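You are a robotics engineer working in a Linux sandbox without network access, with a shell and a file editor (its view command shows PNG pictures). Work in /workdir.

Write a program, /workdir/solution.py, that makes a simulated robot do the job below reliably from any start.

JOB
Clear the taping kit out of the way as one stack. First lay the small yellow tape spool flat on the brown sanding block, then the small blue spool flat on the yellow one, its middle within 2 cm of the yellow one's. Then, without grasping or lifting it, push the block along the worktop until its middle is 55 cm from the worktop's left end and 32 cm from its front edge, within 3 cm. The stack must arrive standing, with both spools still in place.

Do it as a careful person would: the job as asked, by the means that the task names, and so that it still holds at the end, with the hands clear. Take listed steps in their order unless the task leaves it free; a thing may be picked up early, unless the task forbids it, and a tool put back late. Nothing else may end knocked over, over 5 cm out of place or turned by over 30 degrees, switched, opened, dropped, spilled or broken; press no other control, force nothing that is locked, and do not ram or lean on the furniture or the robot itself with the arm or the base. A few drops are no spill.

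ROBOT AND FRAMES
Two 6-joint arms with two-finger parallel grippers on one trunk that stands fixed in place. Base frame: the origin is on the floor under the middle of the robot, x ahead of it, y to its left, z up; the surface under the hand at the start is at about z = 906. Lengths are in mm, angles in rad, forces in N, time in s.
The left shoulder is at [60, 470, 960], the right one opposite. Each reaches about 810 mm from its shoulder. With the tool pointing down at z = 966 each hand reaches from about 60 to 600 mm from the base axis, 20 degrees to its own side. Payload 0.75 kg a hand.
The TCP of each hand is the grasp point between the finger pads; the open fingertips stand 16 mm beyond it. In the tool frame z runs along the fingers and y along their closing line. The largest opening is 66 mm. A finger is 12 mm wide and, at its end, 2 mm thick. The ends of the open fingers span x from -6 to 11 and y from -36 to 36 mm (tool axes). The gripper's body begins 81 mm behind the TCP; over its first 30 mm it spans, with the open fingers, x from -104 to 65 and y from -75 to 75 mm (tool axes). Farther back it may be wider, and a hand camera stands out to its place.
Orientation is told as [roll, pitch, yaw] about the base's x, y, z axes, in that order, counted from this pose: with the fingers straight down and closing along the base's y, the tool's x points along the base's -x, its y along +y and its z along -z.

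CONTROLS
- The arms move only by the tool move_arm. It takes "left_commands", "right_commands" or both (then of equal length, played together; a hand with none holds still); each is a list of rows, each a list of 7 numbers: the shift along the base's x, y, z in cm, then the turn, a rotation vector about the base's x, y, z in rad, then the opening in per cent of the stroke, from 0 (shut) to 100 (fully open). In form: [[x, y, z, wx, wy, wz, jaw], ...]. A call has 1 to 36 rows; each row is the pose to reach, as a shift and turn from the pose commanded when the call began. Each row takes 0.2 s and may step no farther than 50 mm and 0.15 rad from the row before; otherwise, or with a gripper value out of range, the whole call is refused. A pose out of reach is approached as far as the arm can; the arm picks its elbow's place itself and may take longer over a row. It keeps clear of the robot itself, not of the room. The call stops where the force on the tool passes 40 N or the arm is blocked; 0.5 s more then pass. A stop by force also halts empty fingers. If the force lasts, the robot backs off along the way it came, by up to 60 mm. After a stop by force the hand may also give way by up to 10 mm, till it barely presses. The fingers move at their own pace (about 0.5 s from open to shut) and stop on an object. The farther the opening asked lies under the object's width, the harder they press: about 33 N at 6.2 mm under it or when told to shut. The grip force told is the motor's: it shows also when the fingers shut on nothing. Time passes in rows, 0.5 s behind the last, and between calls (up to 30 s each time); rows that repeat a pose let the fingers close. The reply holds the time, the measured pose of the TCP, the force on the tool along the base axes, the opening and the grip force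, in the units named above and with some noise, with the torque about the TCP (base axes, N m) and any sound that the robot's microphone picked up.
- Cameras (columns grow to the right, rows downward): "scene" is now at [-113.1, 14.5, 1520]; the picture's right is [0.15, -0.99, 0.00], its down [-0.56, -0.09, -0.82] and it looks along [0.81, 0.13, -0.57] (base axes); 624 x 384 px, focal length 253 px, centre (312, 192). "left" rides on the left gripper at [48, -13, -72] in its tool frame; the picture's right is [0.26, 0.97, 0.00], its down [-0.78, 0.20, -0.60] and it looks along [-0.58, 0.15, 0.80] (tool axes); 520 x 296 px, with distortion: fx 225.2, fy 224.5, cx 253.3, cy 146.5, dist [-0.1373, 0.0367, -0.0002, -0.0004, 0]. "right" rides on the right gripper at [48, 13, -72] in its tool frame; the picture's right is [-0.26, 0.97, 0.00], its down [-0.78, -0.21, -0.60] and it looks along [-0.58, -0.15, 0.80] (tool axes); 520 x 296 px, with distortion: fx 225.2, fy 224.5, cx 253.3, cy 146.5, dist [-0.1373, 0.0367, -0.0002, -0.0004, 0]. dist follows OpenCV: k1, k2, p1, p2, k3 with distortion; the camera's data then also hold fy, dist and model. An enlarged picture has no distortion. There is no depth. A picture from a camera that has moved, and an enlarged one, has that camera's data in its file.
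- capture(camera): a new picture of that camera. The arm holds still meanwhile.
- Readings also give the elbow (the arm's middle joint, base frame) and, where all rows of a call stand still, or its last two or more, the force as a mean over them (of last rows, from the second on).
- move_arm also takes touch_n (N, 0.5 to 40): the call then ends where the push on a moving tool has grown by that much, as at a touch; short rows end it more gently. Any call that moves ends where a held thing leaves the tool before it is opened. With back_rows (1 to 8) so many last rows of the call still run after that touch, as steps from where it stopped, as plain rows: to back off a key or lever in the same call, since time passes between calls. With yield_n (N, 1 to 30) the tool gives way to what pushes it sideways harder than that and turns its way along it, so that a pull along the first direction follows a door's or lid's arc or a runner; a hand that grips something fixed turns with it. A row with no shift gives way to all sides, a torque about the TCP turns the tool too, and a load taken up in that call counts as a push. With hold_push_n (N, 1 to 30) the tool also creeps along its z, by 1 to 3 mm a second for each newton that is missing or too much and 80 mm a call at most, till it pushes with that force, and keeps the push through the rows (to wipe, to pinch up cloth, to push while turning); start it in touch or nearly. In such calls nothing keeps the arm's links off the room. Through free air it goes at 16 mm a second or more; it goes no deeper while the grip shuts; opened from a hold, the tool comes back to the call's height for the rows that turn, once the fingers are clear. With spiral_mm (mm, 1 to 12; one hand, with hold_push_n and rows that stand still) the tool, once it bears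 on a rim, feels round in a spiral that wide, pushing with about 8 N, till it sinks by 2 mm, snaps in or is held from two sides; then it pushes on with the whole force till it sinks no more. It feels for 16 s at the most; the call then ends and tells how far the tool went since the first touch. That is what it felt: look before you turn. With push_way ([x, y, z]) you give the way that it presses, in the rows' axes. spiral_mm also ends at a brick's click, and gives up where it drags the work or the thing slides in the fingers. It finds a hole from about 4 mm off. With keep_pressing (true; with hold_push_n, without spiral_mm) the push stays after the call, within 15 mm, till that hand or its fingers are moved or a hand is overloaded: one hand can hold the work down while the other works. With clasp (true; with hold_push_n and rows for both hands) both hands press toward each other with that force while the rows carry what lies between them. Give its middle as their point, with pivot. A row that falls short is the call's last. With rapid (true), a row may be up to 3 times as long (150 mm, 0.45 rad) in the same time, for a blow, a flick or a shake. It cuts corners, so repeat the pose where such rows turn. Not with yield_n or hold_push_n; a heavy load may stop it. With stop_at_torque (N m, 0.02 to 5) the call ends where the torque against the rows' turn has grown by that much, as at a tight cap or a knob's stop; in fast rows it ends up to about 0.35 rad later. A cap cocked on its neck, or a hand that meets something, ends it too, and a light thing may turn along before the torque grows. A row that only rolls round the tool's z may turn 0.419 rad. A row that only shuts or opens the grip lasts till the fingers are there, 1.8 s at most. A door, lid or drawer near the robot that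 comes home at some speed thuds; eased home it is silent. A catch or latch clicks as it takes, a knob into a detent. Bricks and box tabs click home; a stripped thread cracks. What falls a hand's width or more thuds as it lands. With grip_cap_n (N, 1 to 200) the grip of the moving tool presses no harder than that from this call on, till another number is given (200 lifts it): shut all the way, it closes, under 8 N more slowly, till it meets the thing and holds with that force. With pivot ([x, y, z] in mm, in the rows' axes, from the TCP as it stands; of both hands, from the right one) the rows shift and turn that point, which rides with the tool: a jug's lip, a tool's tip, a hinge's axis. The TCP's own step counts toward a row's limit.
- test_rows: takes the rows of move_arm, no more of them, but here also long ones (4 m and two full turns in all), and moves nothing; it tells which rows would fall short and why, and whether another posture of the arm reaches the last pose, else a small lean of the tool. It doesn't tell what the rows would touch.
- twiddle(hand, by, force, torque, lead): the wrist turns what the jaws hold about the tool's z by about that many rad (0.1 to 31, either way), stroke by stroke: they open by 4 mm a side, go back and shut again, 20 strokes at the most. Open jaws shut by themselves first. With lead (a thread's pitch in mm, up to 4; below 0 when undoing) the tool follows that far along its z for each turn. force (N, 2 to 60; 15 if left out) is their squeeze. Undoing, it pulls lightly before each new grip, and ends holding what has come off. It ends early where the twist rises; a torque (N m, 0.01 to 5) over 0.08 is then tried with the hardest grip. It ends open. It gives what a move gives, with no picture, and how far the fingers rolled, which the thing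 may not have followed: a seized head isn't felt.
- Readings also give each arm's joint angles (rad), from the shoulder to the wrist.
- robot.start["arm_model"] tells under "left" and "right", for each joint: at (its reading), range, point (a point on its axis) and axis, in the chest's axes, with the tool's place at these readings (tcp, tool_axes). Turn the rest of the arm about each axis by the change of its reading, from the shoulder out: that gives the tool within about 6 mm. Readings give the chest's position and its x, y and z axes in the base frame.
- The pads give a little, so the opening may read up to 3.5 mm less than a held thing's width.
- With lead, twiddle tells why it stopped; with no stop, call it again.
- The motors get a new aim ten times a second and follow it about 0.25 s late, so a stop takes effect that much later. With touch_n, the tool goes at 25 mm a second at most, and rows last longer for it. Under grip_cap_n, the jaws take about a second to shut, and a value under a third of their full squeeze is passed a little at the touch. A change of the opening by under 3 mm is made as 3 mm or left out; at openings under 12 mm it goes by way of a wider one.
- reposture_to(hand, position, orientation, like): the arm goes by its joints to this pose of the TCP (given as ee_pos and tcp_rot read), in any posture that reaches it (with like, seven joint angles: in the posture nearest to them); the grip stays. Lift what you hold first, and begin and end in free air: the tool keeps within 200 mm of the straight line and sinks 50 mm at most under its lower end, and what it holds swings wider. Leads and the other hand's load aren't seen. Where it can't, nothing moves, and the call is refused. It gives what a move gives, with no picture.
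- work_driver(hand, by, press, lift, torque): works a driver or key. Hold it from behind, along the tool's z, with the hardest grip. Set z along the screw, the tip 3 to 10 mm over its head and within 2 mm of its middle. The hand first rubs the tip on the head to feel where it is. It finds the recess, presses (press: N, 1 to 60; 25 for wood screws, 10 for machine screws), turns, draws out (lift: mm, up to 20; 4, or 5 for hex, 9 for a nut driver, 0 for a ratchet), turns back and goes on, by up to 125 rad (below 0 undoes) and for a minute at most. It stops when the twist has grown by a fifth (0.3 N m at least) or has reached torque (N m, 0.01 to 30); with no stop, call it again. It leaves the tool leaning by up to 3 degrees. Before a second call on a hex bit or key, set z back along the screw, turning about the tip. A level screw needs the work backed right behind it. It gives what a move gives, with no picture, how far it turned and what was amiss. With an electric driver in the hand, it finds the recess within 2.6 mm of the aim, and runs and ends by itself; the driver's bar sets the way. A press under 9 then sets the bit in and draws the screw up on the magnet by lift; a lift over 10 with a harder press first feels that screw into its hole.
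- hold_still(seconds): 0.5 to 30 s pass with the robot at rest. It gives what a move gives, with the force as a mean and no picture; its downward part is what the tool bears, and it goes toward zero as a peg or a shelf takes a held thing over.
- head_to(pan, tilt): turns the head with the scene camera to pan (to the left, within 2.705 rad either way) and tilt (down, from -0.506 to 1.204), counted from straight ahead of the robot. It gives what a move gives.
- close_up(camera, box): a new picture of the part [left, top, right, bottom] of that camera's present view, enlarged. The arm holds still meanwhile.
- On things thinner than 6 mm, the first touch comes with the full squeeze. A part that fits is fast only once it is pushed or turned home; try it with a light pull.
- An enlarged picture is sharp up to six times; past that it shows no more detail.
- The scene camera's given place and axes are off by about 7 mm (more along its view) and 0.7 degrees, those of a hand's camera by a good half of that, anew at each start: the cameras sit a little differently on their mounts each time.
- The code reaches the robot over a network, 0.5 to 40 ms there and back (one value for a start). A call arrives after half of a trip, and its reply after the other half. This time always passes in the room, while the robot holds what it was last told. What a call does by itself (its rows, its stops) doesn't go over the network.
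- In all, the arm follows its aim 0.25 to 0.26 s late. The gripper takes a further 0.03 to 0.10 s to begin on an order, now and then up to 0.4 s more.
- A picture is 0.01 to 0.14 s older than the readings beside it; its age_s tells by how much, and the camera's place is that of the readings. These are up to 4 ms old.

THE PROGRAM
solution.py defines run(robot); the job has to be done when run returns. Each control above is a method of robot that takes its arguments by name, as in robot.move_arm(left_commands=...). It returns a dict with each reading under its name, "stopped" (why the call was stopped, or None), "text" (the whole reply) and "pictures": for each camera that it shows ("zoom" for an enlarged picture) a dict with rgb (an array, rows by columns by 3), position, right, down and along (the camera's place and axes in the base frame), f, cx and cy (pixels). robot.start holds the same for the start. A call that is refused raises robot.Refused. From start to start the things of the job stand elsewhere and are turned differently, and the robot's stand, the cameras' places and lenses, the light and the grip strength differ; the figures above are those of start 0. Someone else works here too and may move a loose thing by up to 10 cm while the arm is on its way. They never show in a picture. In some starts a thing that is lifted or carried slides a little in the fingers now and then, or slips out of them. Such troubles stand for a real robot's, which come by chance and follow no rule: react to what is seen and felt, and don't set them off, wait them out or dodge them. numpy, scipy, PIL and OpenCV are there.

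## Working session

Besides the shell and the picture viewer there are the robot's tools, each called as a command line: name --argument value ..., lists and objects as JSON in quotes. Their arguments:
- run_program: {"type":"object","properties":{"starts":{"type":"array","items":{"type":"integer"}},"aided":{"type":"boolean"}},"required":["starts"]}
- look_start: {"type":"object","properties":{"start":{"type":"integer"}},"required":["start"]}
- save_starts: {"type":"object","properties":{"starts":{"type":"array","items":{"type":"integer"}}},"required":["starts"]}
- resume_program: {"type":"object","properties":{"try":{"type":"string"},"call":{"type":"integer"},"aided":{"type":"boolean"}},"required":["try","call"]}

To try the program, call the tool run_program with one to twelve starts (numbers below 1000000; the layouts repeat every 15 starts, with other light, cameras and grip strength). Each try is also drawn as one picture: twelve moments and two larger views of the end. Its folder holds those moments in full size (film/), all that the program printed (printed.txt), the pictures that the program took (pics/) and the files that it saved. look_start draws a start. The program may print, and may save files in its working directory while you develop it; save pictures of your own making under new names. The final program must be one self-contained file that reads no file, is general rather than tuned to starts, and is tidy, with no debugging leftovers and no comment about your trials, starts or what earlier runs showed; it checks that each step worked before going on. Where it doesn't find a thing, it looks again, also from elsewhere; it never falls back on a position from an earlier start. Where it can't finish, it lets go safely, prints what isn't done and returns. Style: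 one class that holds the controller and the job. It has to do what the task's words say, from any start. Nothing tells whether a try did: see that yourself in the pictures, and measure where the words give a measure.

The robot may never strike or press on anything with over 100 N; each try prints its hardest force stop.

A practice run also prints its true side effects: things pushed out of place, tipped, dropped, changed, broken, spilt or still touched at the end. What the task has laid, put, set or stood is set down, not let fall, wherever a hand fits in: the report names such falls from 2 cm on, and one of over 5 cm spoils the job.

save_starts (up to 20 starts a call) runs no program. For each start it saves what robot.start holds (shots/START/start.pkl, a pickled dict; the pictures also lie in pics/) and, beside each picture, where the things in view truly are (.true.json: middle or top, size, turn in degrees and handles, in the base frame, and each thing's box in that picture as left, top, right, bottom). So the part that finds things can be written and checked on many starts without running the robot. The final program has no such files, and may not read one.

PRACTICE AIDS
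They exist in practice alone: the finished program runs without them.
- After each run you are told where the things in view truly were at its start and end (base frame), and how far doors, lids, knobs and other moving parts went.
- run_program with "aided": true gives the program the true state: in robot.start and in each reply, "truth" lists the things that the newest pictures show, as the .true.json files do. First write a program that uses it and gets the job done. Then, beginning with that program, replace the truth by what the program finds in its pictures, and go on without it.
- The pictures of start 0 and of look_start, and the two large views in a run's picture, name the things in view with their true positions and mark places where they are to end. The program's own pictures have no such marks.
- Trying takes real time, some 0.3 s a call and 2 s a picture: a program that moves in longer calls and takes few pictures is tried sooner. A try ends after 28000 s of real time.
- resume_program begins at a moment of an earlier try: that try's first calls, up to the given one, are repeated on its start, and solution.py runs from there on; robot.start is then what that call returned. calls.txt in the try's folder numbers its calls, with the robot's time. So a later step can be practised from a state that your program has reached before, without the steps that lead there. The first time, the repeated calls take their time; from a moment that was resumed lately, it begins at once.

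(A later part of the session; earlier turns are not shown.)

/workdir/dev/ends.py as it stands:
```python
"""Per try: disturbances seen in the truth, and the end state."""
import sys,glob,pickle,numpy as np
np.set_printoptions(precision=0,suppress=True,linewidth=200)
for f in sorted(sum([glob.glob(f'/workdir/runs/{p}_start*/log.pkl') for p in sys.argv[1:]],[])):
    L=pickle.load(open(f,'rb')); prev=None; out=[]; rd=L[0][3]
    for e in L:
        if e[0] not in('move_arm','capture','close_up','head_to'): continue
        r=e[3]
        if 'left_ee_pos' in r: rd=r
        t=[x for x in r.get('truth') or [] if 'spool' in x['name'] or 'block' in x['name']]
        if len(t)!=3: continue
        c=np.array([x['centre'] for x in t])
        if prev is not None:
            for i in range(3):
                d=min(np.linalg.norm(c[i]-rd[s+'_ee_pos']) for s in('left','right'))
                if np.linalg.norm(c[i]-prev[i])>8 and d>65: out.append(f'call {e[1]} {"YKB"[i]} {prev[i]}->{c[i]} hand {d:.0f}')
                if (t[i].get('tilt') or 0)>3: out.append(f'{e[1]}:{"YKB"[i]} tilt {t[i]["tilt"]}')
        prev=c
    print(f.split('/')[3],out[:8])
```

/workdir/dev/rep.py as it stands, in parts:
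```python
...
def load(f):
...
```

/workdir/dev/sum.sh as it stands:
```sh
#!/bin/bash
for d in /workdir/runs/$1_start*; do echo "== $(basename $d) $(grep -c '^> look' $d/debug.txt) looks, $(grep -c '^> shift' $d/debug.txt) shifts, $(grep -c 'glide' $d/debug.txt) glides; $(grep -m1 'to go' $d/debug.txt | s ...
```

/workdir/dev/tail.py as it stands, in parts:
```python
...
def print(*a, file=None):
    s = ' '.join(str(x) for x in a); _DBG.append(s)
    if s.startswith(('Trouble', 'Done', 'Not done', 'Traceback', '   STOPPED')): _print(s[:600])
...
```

run_program --starts '[20,21,22,23,24,25,26,27,28,29,30,31]' --aided true

```text
start 20: the program ran to its end; ended at 174 s after 127 calls; force stops 0; side effects: none; picture: runs/011_start20/film.png
truly, at the start (base frame, mm): thread seal tape spool middle [351.0, -162.0, 913.0], turned -1.0 degrees; sanding block middle [400.0, 100.0, 921.0], turned -90.0 degrees; thread seal tape spool middle [362.0, 288.0, 913.0], turned 120.0 degrees; microfibre cloth middle [438.0, -311.0, 922.0], its own corners [[482.0, -239.0, 909.0], [520.0, -334.0, 913.0], [456.0, -431.0, 922.0], [428.0, -265.0, 931.0]], 43% lying open; far left unit top drawer middle [466.0, 341.0, 759.0], slid to 0.0 (shut 0.0, open 420.0)
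truly, at the end (base frame, mm): thread seal tape spool middle [548.0, 105.0, 943.0], turned 44.0 degrees; sanding block middle [553.0, 104.0, 921.0], turned -85.0 degrees; thread seal tape spool middle [550.0, 105.0, 958.0], turned 106.0 degrees; microfibre cloth middle [438.0, -311.0, 922.0], its own corners [[482.0, -239.0, 909.0], [520.0, -334.0, 913.0], [456.0, -431.0, 922.0], [428.0, -265.0, 931.0]], 43% lying open
truly, parts that move: far left unit top drawer slides from 0 (shut) to 420 (open) mm: 0 at the start, 0 to 0 on the way, 0 at the end; inner left unit top drawer slides from 0 (shut) to 420 (open) mm: 0 at the start, 0 to 0 on the way, 0 at the end; inner left unit second drawer slides from 0 (shut) to 420 (open) mm: 0 at the start, 0 to 0 on the way, 0 at the end; far left unit second drawer slides from 0 (shut) to 420 (open) mm: 0 at the start, 0 to 0 on the way, 0 at the end
Done: the stack stands 552 mm from the left end and 324 mm from the front.

start 21: the program ran to its end; ended at 127 s after 104 calls; force stops 0; side effects: none; picture: runs/011_start21/film.png
truly, at the start (base frame, mm): thread seal tape spool middle [495.0, 53.0, 913.0], turned -103.0 degrees; sanding block middle [450.0, 200.0, 921.0], turned -90.0 degrees; thread seal tape spool middle [367.0, 346.0, 913.0], turned -140.0 degrees; microfibre cloth middle [488.0, -211.0, 922.0], its own corners [[532.0, -139.0, 909.0], [570.0, -234.0, 913.0], [506.0, -331.0, 922.0], [478.0, -165.0, 931.0]], 43% lying open; tool box left catch middle [592.0, -738.0, 1028.0], turned to 0.0 degrees (shut 0.0, open 100.0)
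truly, at the end (base frame, mm): thread seal tape spool middle [600.0, 206.0, 943.0], turned -89.0 degrees; sanding block middle [604.0, 205.0, 921.0], turned -87.0 degrees; thread seal tape spool middle [602.0, 206.0, 958.0], turned -150.0 degrees; microfibre cloth middle [488.0, -211.0, 922.0], its own corners [[532.0, -139.0, 909.0], [570.0, -234.0, 913.0], [506.0, -331.0, 922.0], [478.0, -165.0, 931.0]], 43% lying open
truly, parts that move: tool box left catch turns from 0 (shut) to 100 (open) degrees: 0 at the start, 0 to 0 on the way, 0 at the end; inner left unit top drawer slides from 0 (shut) to 420 (open) mm: 0 at the start, 0 to 0 on the way, 0 at the end; far left unit top drawer slides from 0 (shut) to 420 (open) mm: 0 at the start, 0 to 0 on the way, 0 at the end; far left unit second drawer slides from 0 (shut) to 420 (open) mm: 0 at the start, 0 to 0 on the way, 0 at the end
Done: the stack stands 550 mm from the left end and 327 mm from the front.

start 22: the program ran to its end; ended at 126 s after 95 calls; force stops 0; side effects: none; picture: runs/011_start22/film.png
truly, at the start (base frame, mm): thread seal tape spool middle [299.0, -142.0, 913.0], turned 27.0 degrees; sanding block middle [400.0, -100.0, 921.0], turned -90.0 degrees; thread seal tape spool middle [297.0, 102.0, 913.0], turned 126.0 degrees; far left unit top drawer middle [466.0, 141.0, 759.0], slid to 0.0 (shut 0.0, open 420.0); microfibre cloth middle [438.0, -511.0, 922.0], its own corners [[482.0, -439.0, 909.0], [520.0, -534.0, 913.0], [456.0, -631.0, 922.0], [428.0, -465.0, 931.0]], 43% lying open
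truly, at the end (base frame, mm): thread seal tape spool middle [546.0, -103.0, 943.0], turned 20.0 degrees; sanding block middle [548.0, -102.0, 921.0], turned -90.0 degrees; thread seal tape spool middle [549.0, -104.0, 958.0], turned 106.0 degrees; microfibre cloth middle [438.0, -511.0, 922.0], its own corners [[482.0, -439.0, 909.0], [520.0, -534.0, 913.0], [456.0, -631.0, 922.0], [428.0, -465.0, 931.0]], 43% lying open; inner left unit top drawer middle [457.0, -535.0, 759.0], slid to 0.0 (shut 0.0, open 420.0)
truly, parts that move: far left unit top drawer slides from 0 (shut) to 420 (open) mm: 0 at the start, 0 to 0 on the way, 0 at the end; inner left unit top drawer slides from 0 (shut) to 420 (open) mm: 0 at the start, 0 to 0 on the way, 0 at the end; far left unit second drawer slides from 0 (shut) to 420 (open) mm: 0 at the start, 0 to 0 on the way, 0 at the end
Done: the stack stands 559 mm from the left end and 319 mm from the front.

start 23: the program ran to its end; ended at 166 s after 120 calls; force stops 0; side effects: none; picture: runs/011_start23/film.png
truly, at the start (base frame, mm): thread seal tape spool middle [470.0, -180.0, 913.0], turned -63.0 degrees; sanding block middle [450.0, 100.0, 921.0], turned -90.0 degrees; thread seal tape spool middle [377.0, 379.0, 913.0], turned -70.0 degrees; tool box left catch middle [592.0, -838.0, 1028.0], turned to 0.0 degrees (shut 0.0, open 100.0); far left unit top drawer middle [516.0, 341.0, 759.0], slid to 0.0 (shut 0.0, open 420.0); microfibre cloth middle [488.0, -311.0, 922.0], its own corners [[532.0, -239.0, 909.0], [570.0, -334.0, 913.0], [506.0, -431.0, 922.0], [478.0, -265.0, 931.0]], 43% lying open; tool box lid middle [708.0, -950.0, 1073.0], turned to -0.0 degrees (shut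 0.0, open 105.0)
truly, at the end (base frame, mm): thread seal tape spool middle [592.0, 109.0, 943.0], turned -64.0 degrees; sanding block middle [596.0, 110.0, 921.0], turned -85.0 degrees; thread seal tape spool middle [592.0, 109.0, 958.0], turned -93.0 degrees; microfibre cloth middle [488.0, -311.0, 922.0], its own corners [[532.0, -239.0, 909.0], [570.0, -334.0, 913.0], [506.0, -431.0, 922.0], [478.0, -265.0, 931.0]], 43% lying open
truly, parts that move: tool box left catch turns from 0 (shut) to 100 (open) degrees: 0 at the start, 0 to 0 on the way, 0 at the end; far left unit top drawer slides from 0 (shut) to 420 (open) mm: 0 at the start, 0 to 0 on the way, 0 at the end; tool box lid turns from 0 (shut) to 105 (open) degrees: -0 at the start, -0 to -0 on the way, -0 at the end; inner left unit top drawer slides from 0 (shut) to 420 (open) mm: 0 at the start, 0 to 0 on the way, 0 at the end; inner left unit second drawer slides from 0 (shut) to 420 (open) mm: 0 at the start, 0 to 0 on the way, 0 at the end; far left unit second drawer slides from 0 (shut) to 420 (open) mm: 0 at the start, 0 to 0 on the way, 0 at the end
Done: the stack stands 545 mm from the left end and 318 mm from the front.

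start 24: the program ran to its end; ended at 121 s after 96 calls; force stops 0; side effects: none; picture: runs/011_start24/film.png
truly, at the start (base frame, mm): thread seal tape spool middle [289.0, -435.0, 913.0], turned 37.0 degrees; sanding block middle [400.0, -200.0, 921.0], turned -90.0 degrees; thread seal tape spool middle [434.0, -29.0, 913.0], turned 78.0 degrees; microfibre cloth middle [438.0, -611.0, 922.0], its own corners [[482.0, -539.0, 909.0], [520.0, -634.0, 913.0], [456.0, -731.0, 922.0], [428.0, -565.0, 931.0]], 43% lying open
truly, at the end (base frame, mm): thread seal tape spool middle [541.0, -203.0, 943.0], turned 70.0 degrees; sanding block middle [544.0, -203.0, 921.0], turned -92.0 degrees; thread seal tape spool middle [543.0, -204.0, 958.0], turned 67.0 degrees; microfibre cloth middle [438.0, -611.0, 922.0], its own corners [[482.0, -539.0, 909.0], [520.0, -634.0, 913.0], [456.0, -731.0, 922.0], [428.0, -565.0, 931.0]], 43% lying open
truly, parts that move: inner left unit top drawer slides from 0 (shut) to 420 (open) mm: 0 at the start, 0 to 0 on the way, 0 at the end; far left unit top drawer slides from 0 (shut) to 420 (open) mm: 0 at the start, 0 to 0 on the way, 0 at the end; far left unit second drawer slides from 0 (shut) to 420 (open) mm: 0 at the start, 0 to 0 on the way, 0 at the end
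Done: the stack stands 560 mm from the left end and 315 mm from the front.

start 25: the program ran to its end; ended at 166 s after 121 calls; force stops 0; side effects: none; picture: runs/011_start25/film.png
truly, at the start (base frame, mm): thread seal tape spool middle [461.0, -113.0, 913.0], turned -152.0 degrees; sanding block middle [400.0, 100.0, 921.0], turned -90.0 degrees; thread seal tape spool middle [281.0, 158.0, 913.0], turned -149.0 degrees; microfibre cloth middle [438.0, -311.0, 922.0], its own corners [[482.0, -239.0, 909.0], [520.0, -334.0, 913.0], [456.0, -431.0, 922.0], [428.0, -265.0, 931.0]], 43% lying open; far left unit top drawer middle [466.0, 341.0, 759.0], slid to 0.0 (shut 0.0, open 420.0)
truly, at the end (base frame, mm): thread seal tape spool middle [540.0, 102.0, 943.0], turned -113.0 degrees; sanding block middle [545.0, 102.0, 921.0], turned -88.0 degrees; thread seal tape spool middle [540.0, 101.0, 958.0], turned -141.0 degrees; microfibre cloth middle [438.0, -311.0, 922.0], its own corners [[482.0, -239.0, 909.0], [520.0, -334.0, 913.0], [456.0, -431.0, 922.0], [428.0, -265.0, 931.0]], 43% lying open
truly, parts that move: far left unit top drawer slides from 0 (shut) to 420 (open) mm: 0 at the start, 0 to 0 on the way, 0 at the end; inner left unit top drawer slides from 0 (shut) to 420 (open) mm: 0 at the start, 0 to 0 on the way, 0 at the end; inner left unit second drawer slides from 0 (shut) to 420 (open) mm: 0 at the start, 0 to 0 on the way, 0 at the end; far left unit second drawer slides from 0 (shut) to 420 (open) mm: 0 at the start, 0 to 0 on the way, 0 at the end
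Done: the stack stands 555 mm from the left end and 317 mm from the front.

start 26: the program ran to its end; ended at 134 s after 99 calls; force stops 0; side effects: none; picture: runs/011_start26/film.png
truly, at the start (base frame, mm): thread seal tape spool middle [408.0, -74.0, 913.0], turned 17.0 degrees; sanding block middle [500.0, 150.0, 921.0], turned -90.0 degrees; thread seal tape spool middle [401.0, 173.0, 913.0], turned 157.0 degrees; microfibre cloth middle [538.0, -261.0, 922.0], its own corners [[582.0, -189.0, 909.0], [620.0, -284.0, 913.0], [556.0, -381.0, 922.0], [528.0, -215.0, 931.0]], 43% lying open
truly, at the end (base frame, mm): thread seal tape spool middle [642.0, 162.0, 943.0], turned 43.0 degrees; sanding block middle [646.0, 159.0, 921.0], turned -84.0 degrees; thread seal tape spool middle [642.0, 163.0, 958.0], turned 166.0 degrees; microfibre cloth middle [538.0, -261.0, 922.0], its own corners [[582.0, -189.0, 909.0], [620.0, -284.0, 913.0], [556.0, -381.0, 922.0], [528.0, -215.0, 931.0]], 43% lying open
truly, parts that move: inner left unit top drawer slides from 0 (shut) to 420 (open) mm: 0 at the start, 0 to 0 on the way, 0 at the end; far left unit top drawer slides from 0 (shut) to 420 (open) mm: 0 at the start, 0 to 0 on the way, 0 at the end; far left unit second drawer slides from 0 (shut) to 420 (open) mm: 0 at the start, 0 to 0 on the way, 0 at the end
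Done: the stack stands 547 mm from the left end and 319 mm from the front.

start 27: the program ran to its end; ended at 160 s after 119 calls; force stops 0; side effects: none; picture: runs/011_start27/film.png
truly, at the start (base frame, mm): thread seal tape spool middle [425.0, -99.0, 913.0], turned -98.0 degrees; sanding block middle [450.0, 150.0, 921.0], turned -90.0 degrees; thread seal tape spool middle [382.0, 338.0, 913.0], turned 154.0 degrees; microfibre cloth middle [488.0, -261.0, 922.0], its own corners [[532.0, -189.0, 909.0], [570.0, -284.0, 913.0], [506.0, -381.0, 922.0], [478.0, -215.0, 931.0]], 43% lying open; far left unit top drawer middle [516.0, 391.0, 759.0], slid to 0.0 (shut 0.0, open 420.0)
truly, at the end (base frame, mm): thread seal tape spool middle [598.0, 157.0, 943.0], turned -67.0 degrees; sanding block middle [602.0, 156.0, 921.0], turned -89.0 degrees; thread seal tape spool middle [600.0, 157.0, 958.0], turned 135.0 degrees; microfibre cloth middle [488.0, -261.0, 922.0], its own corners [[532.0, -189.0, 909.0], [570.0, -284.0, 913.0], [506.0, -381.0, 922.0], [478.0, -215.0, 931.0]], 43% lying open
truly, parts that move: far left unit top drawer slides from 0 (shut) to 420 (open) mm: 0 at the start, 0 to 0 on the way, 0 at the end; inner left unit top drawer slides from 0 (shut) to 420 (open) mm: 0 at the start, 0 to 0 on the way, 0 at the end; inner left unit second drawer slides from 0 (shut) to 420 (open) mm: 0 at the start, 0 to 0 on the way, 0 at the end; far left unit second drawer slides from 0 (shut) to 420 (open) mm: 0 at the start, 0 to 0 on the way, 0 at the end
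Done: the stack stands 551 mm from the left end and 325 mm from the front.

start 28: the program ran to its end; ended at 164 s after 126 calls; force stops 0; side effects: none; picture: runs/011_start28/film.png
truly, at the start (base frame, mm): thread seal tape spool middle [496.0, -47.0, 913.0], turned -28.0 degrees; sanding block middle [450.0, 150.0, 921.0], turned -90.0 degrees; thread seal tape spool middle [465.0, 420.0, 913.0], turned -24.0 degrees; microfibre cloth middle [488.0, -261.0, 922.0], its own corners [[532.0, -189.0, 909.0], [570.0, -284.0, 913.0], [506.0, -381.0, 922.0], [478.0, -215.0, 931.0]], 43% lying open; far left unit top drawer middle [516.0, 391.0, 759.0], slid to 0.0 (shut 0.0, open 420.0)
truly, at the end (base frame, mm): thread seal tape spool middle [599.0, 153.0, 943.0], turned 2.0 degrees; sanding block middle [603.0, 153.0, 921.0], turned -88.0 degrees; thread seal tape spool middle [602.0, 154.0, 958.0], turned -58.0 degrees; microfibre cloth middle [488.0, -261.0, 922.0], its own corners [[532.0, -189.0, 909.0], [570.0, -284.0, 913.0], [506.0, -381.0, 922.0], [478.0, -215.0, 931.0]], 43% lying open
truly, parts that move: far left unit top drawer slides from 0 (shut) to 420 (open) mm: 0 at the start, 0 to 0 on the way, 0 at the end; inner left unit top drawer slides from 0 (shut) to 420 (open) mm: 0 at the start, 0 to 0 on the way, 0 at the end; inner left unit second drawer slides from 0 (shut) to 420 (open) mm: 0 at the start, 0 to 0 on the way, 0 at the end; far left unit second drawer slides from 0 (shut) to 420 (open) mm: 0 at the start, 0 to 0 on the way, 0 at the end
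Done: the stack stands 553 mm from the left end and 326 mm from the front.

start 29: the program ran to its end; ended at 164 s after 124 calls; force stops 0; side effects: none; picture: runs/011_start29/film.png
truly, at the start (base frame, mm): thread seal tape spool middle [394.0, -106.0, 913.0], turned 142.0 degrees; sanding block middle [400.0, 150.0, 921.0], turned -90.0 degrees; thread seal tape spool middle [397.0, 431.0, 913.0], turned 35.0 degrees; microfibre cloth middle [438.0, -261.0, 922.0], its own corners [[482.0, -189.0, 909.0], [520.0, -284.0, 913.0], [456.0, -381.0, 922.0], [428.0, -215.0, 931.0]], 43% lying open; far left unit top drawer middle [466.0, 391.0, 759.0], slid to 0.0 (shut 0.0, open 420.0); inner left unit top drawer middle [457.0, -285.0, 759.0], slid to 0.0 (shut 0.0, open 420.0)
truly, at the end (base frame, mm): thread seal tape spool middle [551.0, 153.0, 943.0], turned 175.0 degrees; sanding block middle [555.0, 153.0, 921.0], turned -87.0 degrees; thread seal tape spool middle [552.0, 153.0, 958.0], turned 1.0 degrees; microfibre cloth middle [438.0, -261.0, 922.0], its own corners [[482.0, -189.0, 909.0], [520.0, -284.0, 913.0], [456.0, -381.0, 922.0], [428.0, -215.0, 931.0]], 43% lying open; far left unit top drawer middle [466.0, 391.0, 759.0], slid to 0.0 (shut 0.0, open 420.0)
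truly, parts that move: far left unit top drawer slides from 0 (shut) to 420 (open) mm: 0 at the start, 0 to 0 on the way, 0 at the end; inner left unit top drawer slides from 0 (shut) to 420 (open) mm: 0 at the start, 0 to 0 on the way, 0 at the end; inner left unit second drawer slides from 0 (shut) to 420 (open) mm: 0 at the start, 0 to 0 on the way, 0 at the end; far left unit second drawer slides from 0 (shut) to 420 (open) mm: 0 at the start, 0 to 0 on the way, 0 at the end
Done: the stack stands 554 mm from the left end and 327 mm from the front.

start 30: the program ran to its end; ended at 161 s after 120 calls; force stops 0; side effects: none; picture: runs/011_start30/film.png
truly, at the start (base frame, mm): thread seal tape spool middle [371.0, -124.0, 913.0], turned -45.0 degrees; sanding block middle [450.0, 150.0, 921.0], turned -90.0 degrees; thread seal tape spool middle [533.0, 278.0, 913.0], turned 135.0 degrees; microfibre cloth middle [488.0, -261.0, 922.0], its own corners [[532.0, -189.0, 909.0], [570.0, -284.0, 913.0], [506.0, -381.0, 922.0], [478.0, -215.0, 931.0]], 43% lying open
truly, at the end (base frame, mm): thread seal tape spool middle [593.0, 160.0, 943.0], turned -12.0 degrees; sanding block middle [596.0, 158.0, 921.0], turned -87.0 degrees; thread seal tape spool middle [593.0, 159.0, 958.0], turned 124.0 degrees; microfibre cloth middle [488.0, -261.0, 922.0], its own corners [[532.0, -189.0, 909.0], [570.0, -284.0, 913.0], [506.0, -381.0, 922.0], [478.0, -215.0, 931.0]], 43% lying open
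truly, parts that move: inner left unit top drawer slides from 0 (shut) to 420 (open) mm: 0 at the start, 0 to 0 on the way, 0 at the end; inner left unit second drawer slides from 0 (shut) to 420 (open) mm: 0 at the start, 0 to 0 on the way, 0 at the end; far left unit top drawer slides from 0 (shut) to 420 (open) mm: 0 at the start, 0 to 0 on the way, 0 at the end; far left unit second drawer slides from 0 (shut) to 420 (open) mm: 0 at the start, 0 to 0 on the way, 0 at the end
Done: the stack stands 548 mm from the left end and 320 mm from the front.

start 31: the program ran to its end; ended at 161 s after 122 calls; force stops 0; side effects: none; picture: runs/011_start31/film.png
truly, at the start (base frame, mm): thread seal tape spool middle [305.0, -216.0, 913.0], turned 35.0 degrees; sanding block middle [400.0, -100.0, 921.0], turned -90.0 degrees; thread seal tape spool middle [402.0, 110.0, 913.0], turned -60.0 degrees; microfibre cloth middle [438.0, -511.0, 922.0], its own corners [[482.0, -439.0, 909.0], [520.0, -534.0, 913.0], [456.0, -631.0, 922.0], [428.0, -465.0, 931.0]], 43% lying open; far left unit top drawer middle [466.0, 141.0, 759.0], slid to 0.0 (shut 0.0, open 420.0)
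truly, at the end (base frame, mm): thread seal tape spool middle [547.0, -102.0, 943.0], turned 34.0 degrees; sanding block middle [550.0, -103.0, 921.0], turned -91.0 degrees; thread seal tape spool middle [548.0, -101.0, 958.0], turned -95.0 degrees; microfibre cloth middle [438.0, -511.0, 922.0], its own corners [[482.0, -439.0, 909.0], [520.0, -534.0, 913.0], [456.0, -631.0, 922.0], [428.0, -465.0, 931.0]], 43% lying open; inner left unit top drawer middle [457.0, -535.0, 759.0], slid to 0.0 (shut 0.0, open 420.0)
truly, parts that move: far left unit top drawer slides from 0 (shut) to 420 (open) mm: 0 at the start, 0 to 0 on the way, 0 at the end; inner left unit top drawer slides from 0 (shut) to 420 (open) mm: 0 at the start, 0 to 0 on the way, 0 at the end; far left unit second drawer slides from 0 (shut) to 420 (open) mm: 0 at the start, 0 to 0 on the way, 0 at the end
Done: the stack stands 560 mm from the left end and 322 mm from the front.
```

```bash
cd /workdir && dev/sum.sh 011 | grep -v Done; python dev/ends.py 011; (cd dev; python stats.py 011); for r in 002_start9 005_start9; do echo $r; head -c 1500 runs/$r/calls.txt; done
```

```text
== 011_start20 5 looks, 1 shifts, 67 glides; to go [149.    7.1]
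== 011_start21 4 looks, 0 shifts, 56 glides; to go [148.6   4.1]
== 011_start22 4 looks, 0 shifts, 48 glides; to go [149.4   7.5]
== 011_start23 5 looks, 1 shifts, 60 glides; to go [148.8   3.8]
== 011_start24 4 looks, 0 shifts, 49 glides; to go [148.9   7.5]
== 011_start25 5 looks, 1 shifts, 61 glides; to go [148.9   6.5]
== 011_start26 4 looks, 0 shifts, 50 glides; to go [148.1   5.9]
== 011_start27 5 looks, 1 shifts, 59 glides; to go [148.5   5.5]
== 011_start28 5 looks, 1 shifts, 65 glides; to go [148.3   5.3]
== 011_start29 5 looks, 1 shifts, 64 glides; to go [148.4   8.2]
== 011_start30 5 looks, 1 shifts, 60 glides; to go [148.    8.7]
== 011_start31 5 looks, 1 shifts, 61 glides; to go [148.9   5.7]
011_start20 []
011_start21 []
011_start22 []
011_start23 []
011_start24 []
011_start25 []
011_start26 ['25:Y tilt 4', '26:Y tilt 4', '27:Y tilt 5', '28:Y tilt 5']
011_start27 []
011_start28 []
011_start29 []
011_start30 []
011_start31 []
011_start20 maxF 23; 011_start21 maxF 25; 011_start22 maxF 26; 011_start23 maxF 26; 011_start24 maxF 27; 011_start25 maxF 26; 011_start26 maxF 28; 011_start27 maxF 27; 011_start28 maxF 27; 011_start29 maxF 28; 011_start30 maxF 27; 011_start31 maxF 26; 
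(False, 'block', 8) 25 median 0.97 [(0.88, '011_start26', 32), (0.88, '011_start30', 54), (0.88, '011_start26', 34), (0.9, '011_start21', 36)]
(False, 'block', 10) 4 median 0.97 [(0.94, '011_start26', 30), (0.97, '011_start21', 63), (0.97, '011_start31', 80), (0.98, '011_start28', 84)]
(False, 'block', 18) 24 median 0.96 [(0.92, '011_start28', 82), (0.93, '011_start26', 28), (0.94, '011_start29', 82), (0.94, '011_start29', 56)]
(False, 'block', 24) 48 median 1.00 [(0.95, '011_start22', 90), (0.96, '011_start24', 91), (0.96, '011_start22', 84), (0.97, '011_start29', 119)]
(False, 'block', 40) 12 median 0.99 [(0.95, '011_start30', 91), (0.98, '011_start25', 92), (0.98, '011_start26', 70), (0.98, '011_start31', 92)]
(False, 'blue', 6) 13 median 0.99 [(0.96, '011_start27', 70), (0.98, '011_start31', 46), (0.98, '011_start28', 74), (0.98, '011_start29', 74)]
(False, 'blue', 8) 67 median 0.98 [(0.83, '011_start22', 52), (0.9, '011_start29', 80), (0.91, '011_start30', 81), (0.93, '011_start22', 56)]
(False, 'blue', 14) 13 median 0.98 [(0.93, '011_start27', 66), (0.94, '011_start28', 70), (0.97, '011_start29', 70), (0.97, '011_start20', 67)]
(False, 'blue', 42) 13 median 0.95 [(0.9, '011_start27', 64), (0.92, '011_start30', 64), (0.94, '011_start31', 64), (0.94, '011_start21', 46)]
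(False, 'fingers', 15) 20 median 1.00 [(0.94, '011_start21', 14), (0.97, '011_start31', 40), (0.98, '011_start20', 14), (0.98, '011_start20', 40)]
(False, 'yellow', 6) 19 median 0.98 [(0.82, '011_start28', 25), (0.85, '011_start26', 20), (0.96, '011_start20', 46), (0.97, '011_start27', 44)]
(False, 'yellow', 8) 90 median 0.96 [(0.66, '011_start26', 28), (0.71, '011_start26', 30), (0.75, '011_start26', 32), (0.76, '011_start21', 34)]
(False, 'yellow', 14) 19 median 0.97 [(0.94, '011_start27', 40), (0.94, '011_start22', 16), (0.94, '011_start27', 16), (0.95, '011_start25', 40)]
(False, 'yellow', 42) 19 median 0.94 [(0.89, '011_start29', 14), (0.91, '011_start29', 42), (0.91, '011_start28', 43), (0.93, '011_start20', 40)]
(True, 'block', 22) 80 median 1.00 [(0.99, '011_start26', 8), (0.99, '011_start31', 5), (1.0, '011_start20', 5), (1.0, '011_start20', 8)]
(True, 'blue', 36) 56 median 1.00 [(0.85, '011_start24', 94), (0.97, '011_start24', 36), (0.97, '011_start24', 63), (0.98, '011_start26', 40)]
(True, 'tape', 17) 24 median 1.00 [(1.0, '011_start20', 90), (1.0, '011_start20', 126), (1.0, '011_start21', 72), (1.0, '011_start21', 103)]
(True, 'yellow', 36) 32 median 0.99 [(0.97, '011_start24', 37), (0.97, '011_start31', 61), (0.99, '011_start20', 37), (0.99, '011_start23', 36)]
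scale [0.4 0.6 0.6 0.5 0.4 0.4 0.7 0.5 0.7 0.6 0.7 0.6] 1.0055022624618248
002_start9
005_start9
1 1.9 s move_arm
2 3.2 s move_arm
3 4.3 s head_to
4 4.3 s capture
5 4.3 s close_up
6 4.3 s close_up
7 4.3 s close_up
8 5.7 s move_arm
9 5.7 s capture
10 6.6 s move_arm
11 6.6 s capture
12 7.5 s move_arm
13 7.5 s capture
14 8.4 s move_arm
15 9.3 s move_arm
16 10.2 s move_arm
17 11.2 s move_arm
18 11.2 s capture
19 12.1 s move_arm
20 13.4 s move_arm
21 13.4 s capture
22 14.5 s move_arm
23 14.5 s capture
24 15.4 s move_arm
25 15.4 s capture
26 16.4 s move_arm
27 17.3 s move_arm
28 18.2 s move_arm
29 19.1 s move_arm
30 19.1 s capture
31 20.0 s move_arm
32 21.7 s move_arm
33 26.2 s move_arm
34 26.2 s capture
35 27.2 s move_arm
36 27.2 s capture
37 28.1 s move_arm
38 28.1 s capture
39 29.0 s move_arm
40 29.9 s move_arm
41 30.8 s move_arm
42 31.7 s move_arm
43 31.7 s capture
44 32.6 s move_arm
45 37.2 s move_arm
46 41.3 s move_arm
47 41.3 s capture
48 42.2 s move_arm
49 42.2 s capture
50 43.1 s move_arm
51 43.1 s capture
52 44.1 s move_arm
53 45.0 s move_arm
54 45.9 s move_arm
55 46.8 s move_arm
56 46.8 s capture
57 47.7 s move_arm
58 51.8 s move_arm
59 54.9 s move_arm
60 54.9 s capture
61 55.9 s move_arm
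62 55.9 s capture
63 56.8 s move_arm
64 56.8 s capture
65 57.9 s move_arm
66 58.8 s move_arm
67 59.7 s move_arm
68 60.9 s move_arm
69 60.9 s capture
70 62.0 s move_arm
71 63.5 s move_arm
72 63.5 s capture
73 64.4 s move_arm
74 64.4 s capture
75 65.3 s move_arm
76 65.3 s capture
77 66.4 s move_arm
78 67.5 s move_arm
79 68.5 s move_arm
80 69.4 s move_arm
81 69.4 s capture
82 70.5 s mhead: cannot open 'runs/002_start9/calls.txt' for reading: No such file or directory
```

```bash
cd /workdir && python - <<'E'
import pickle,numpy as np
for r in ('002_start9','005_start9'):
    L=pickle.load(open(f'runs/{r}/log.pkl','rb')); prev=None
    print(r,len(L))
    for i,e in enumerate(L):
        d=[x for x in e if isinstance(x,dict) and 'truth' in x]
        if not d: continue
        d=d[0]; b=[t['centre'] for t in d['truth'] if 'block' in t['name']]
        if b and b!=prev: print(i,e[0],d.get('time_s'),b,d.get('left_ee_pos'),d.get('right_ee_pos')); prev=b
E
```

```text
Traceback (most recent call last):
  File "<stdin>", line 3, in <module>
FileNotFoundError: [Errno 2] No such file or directory: 'runs/002_start9/log.pkl'
```

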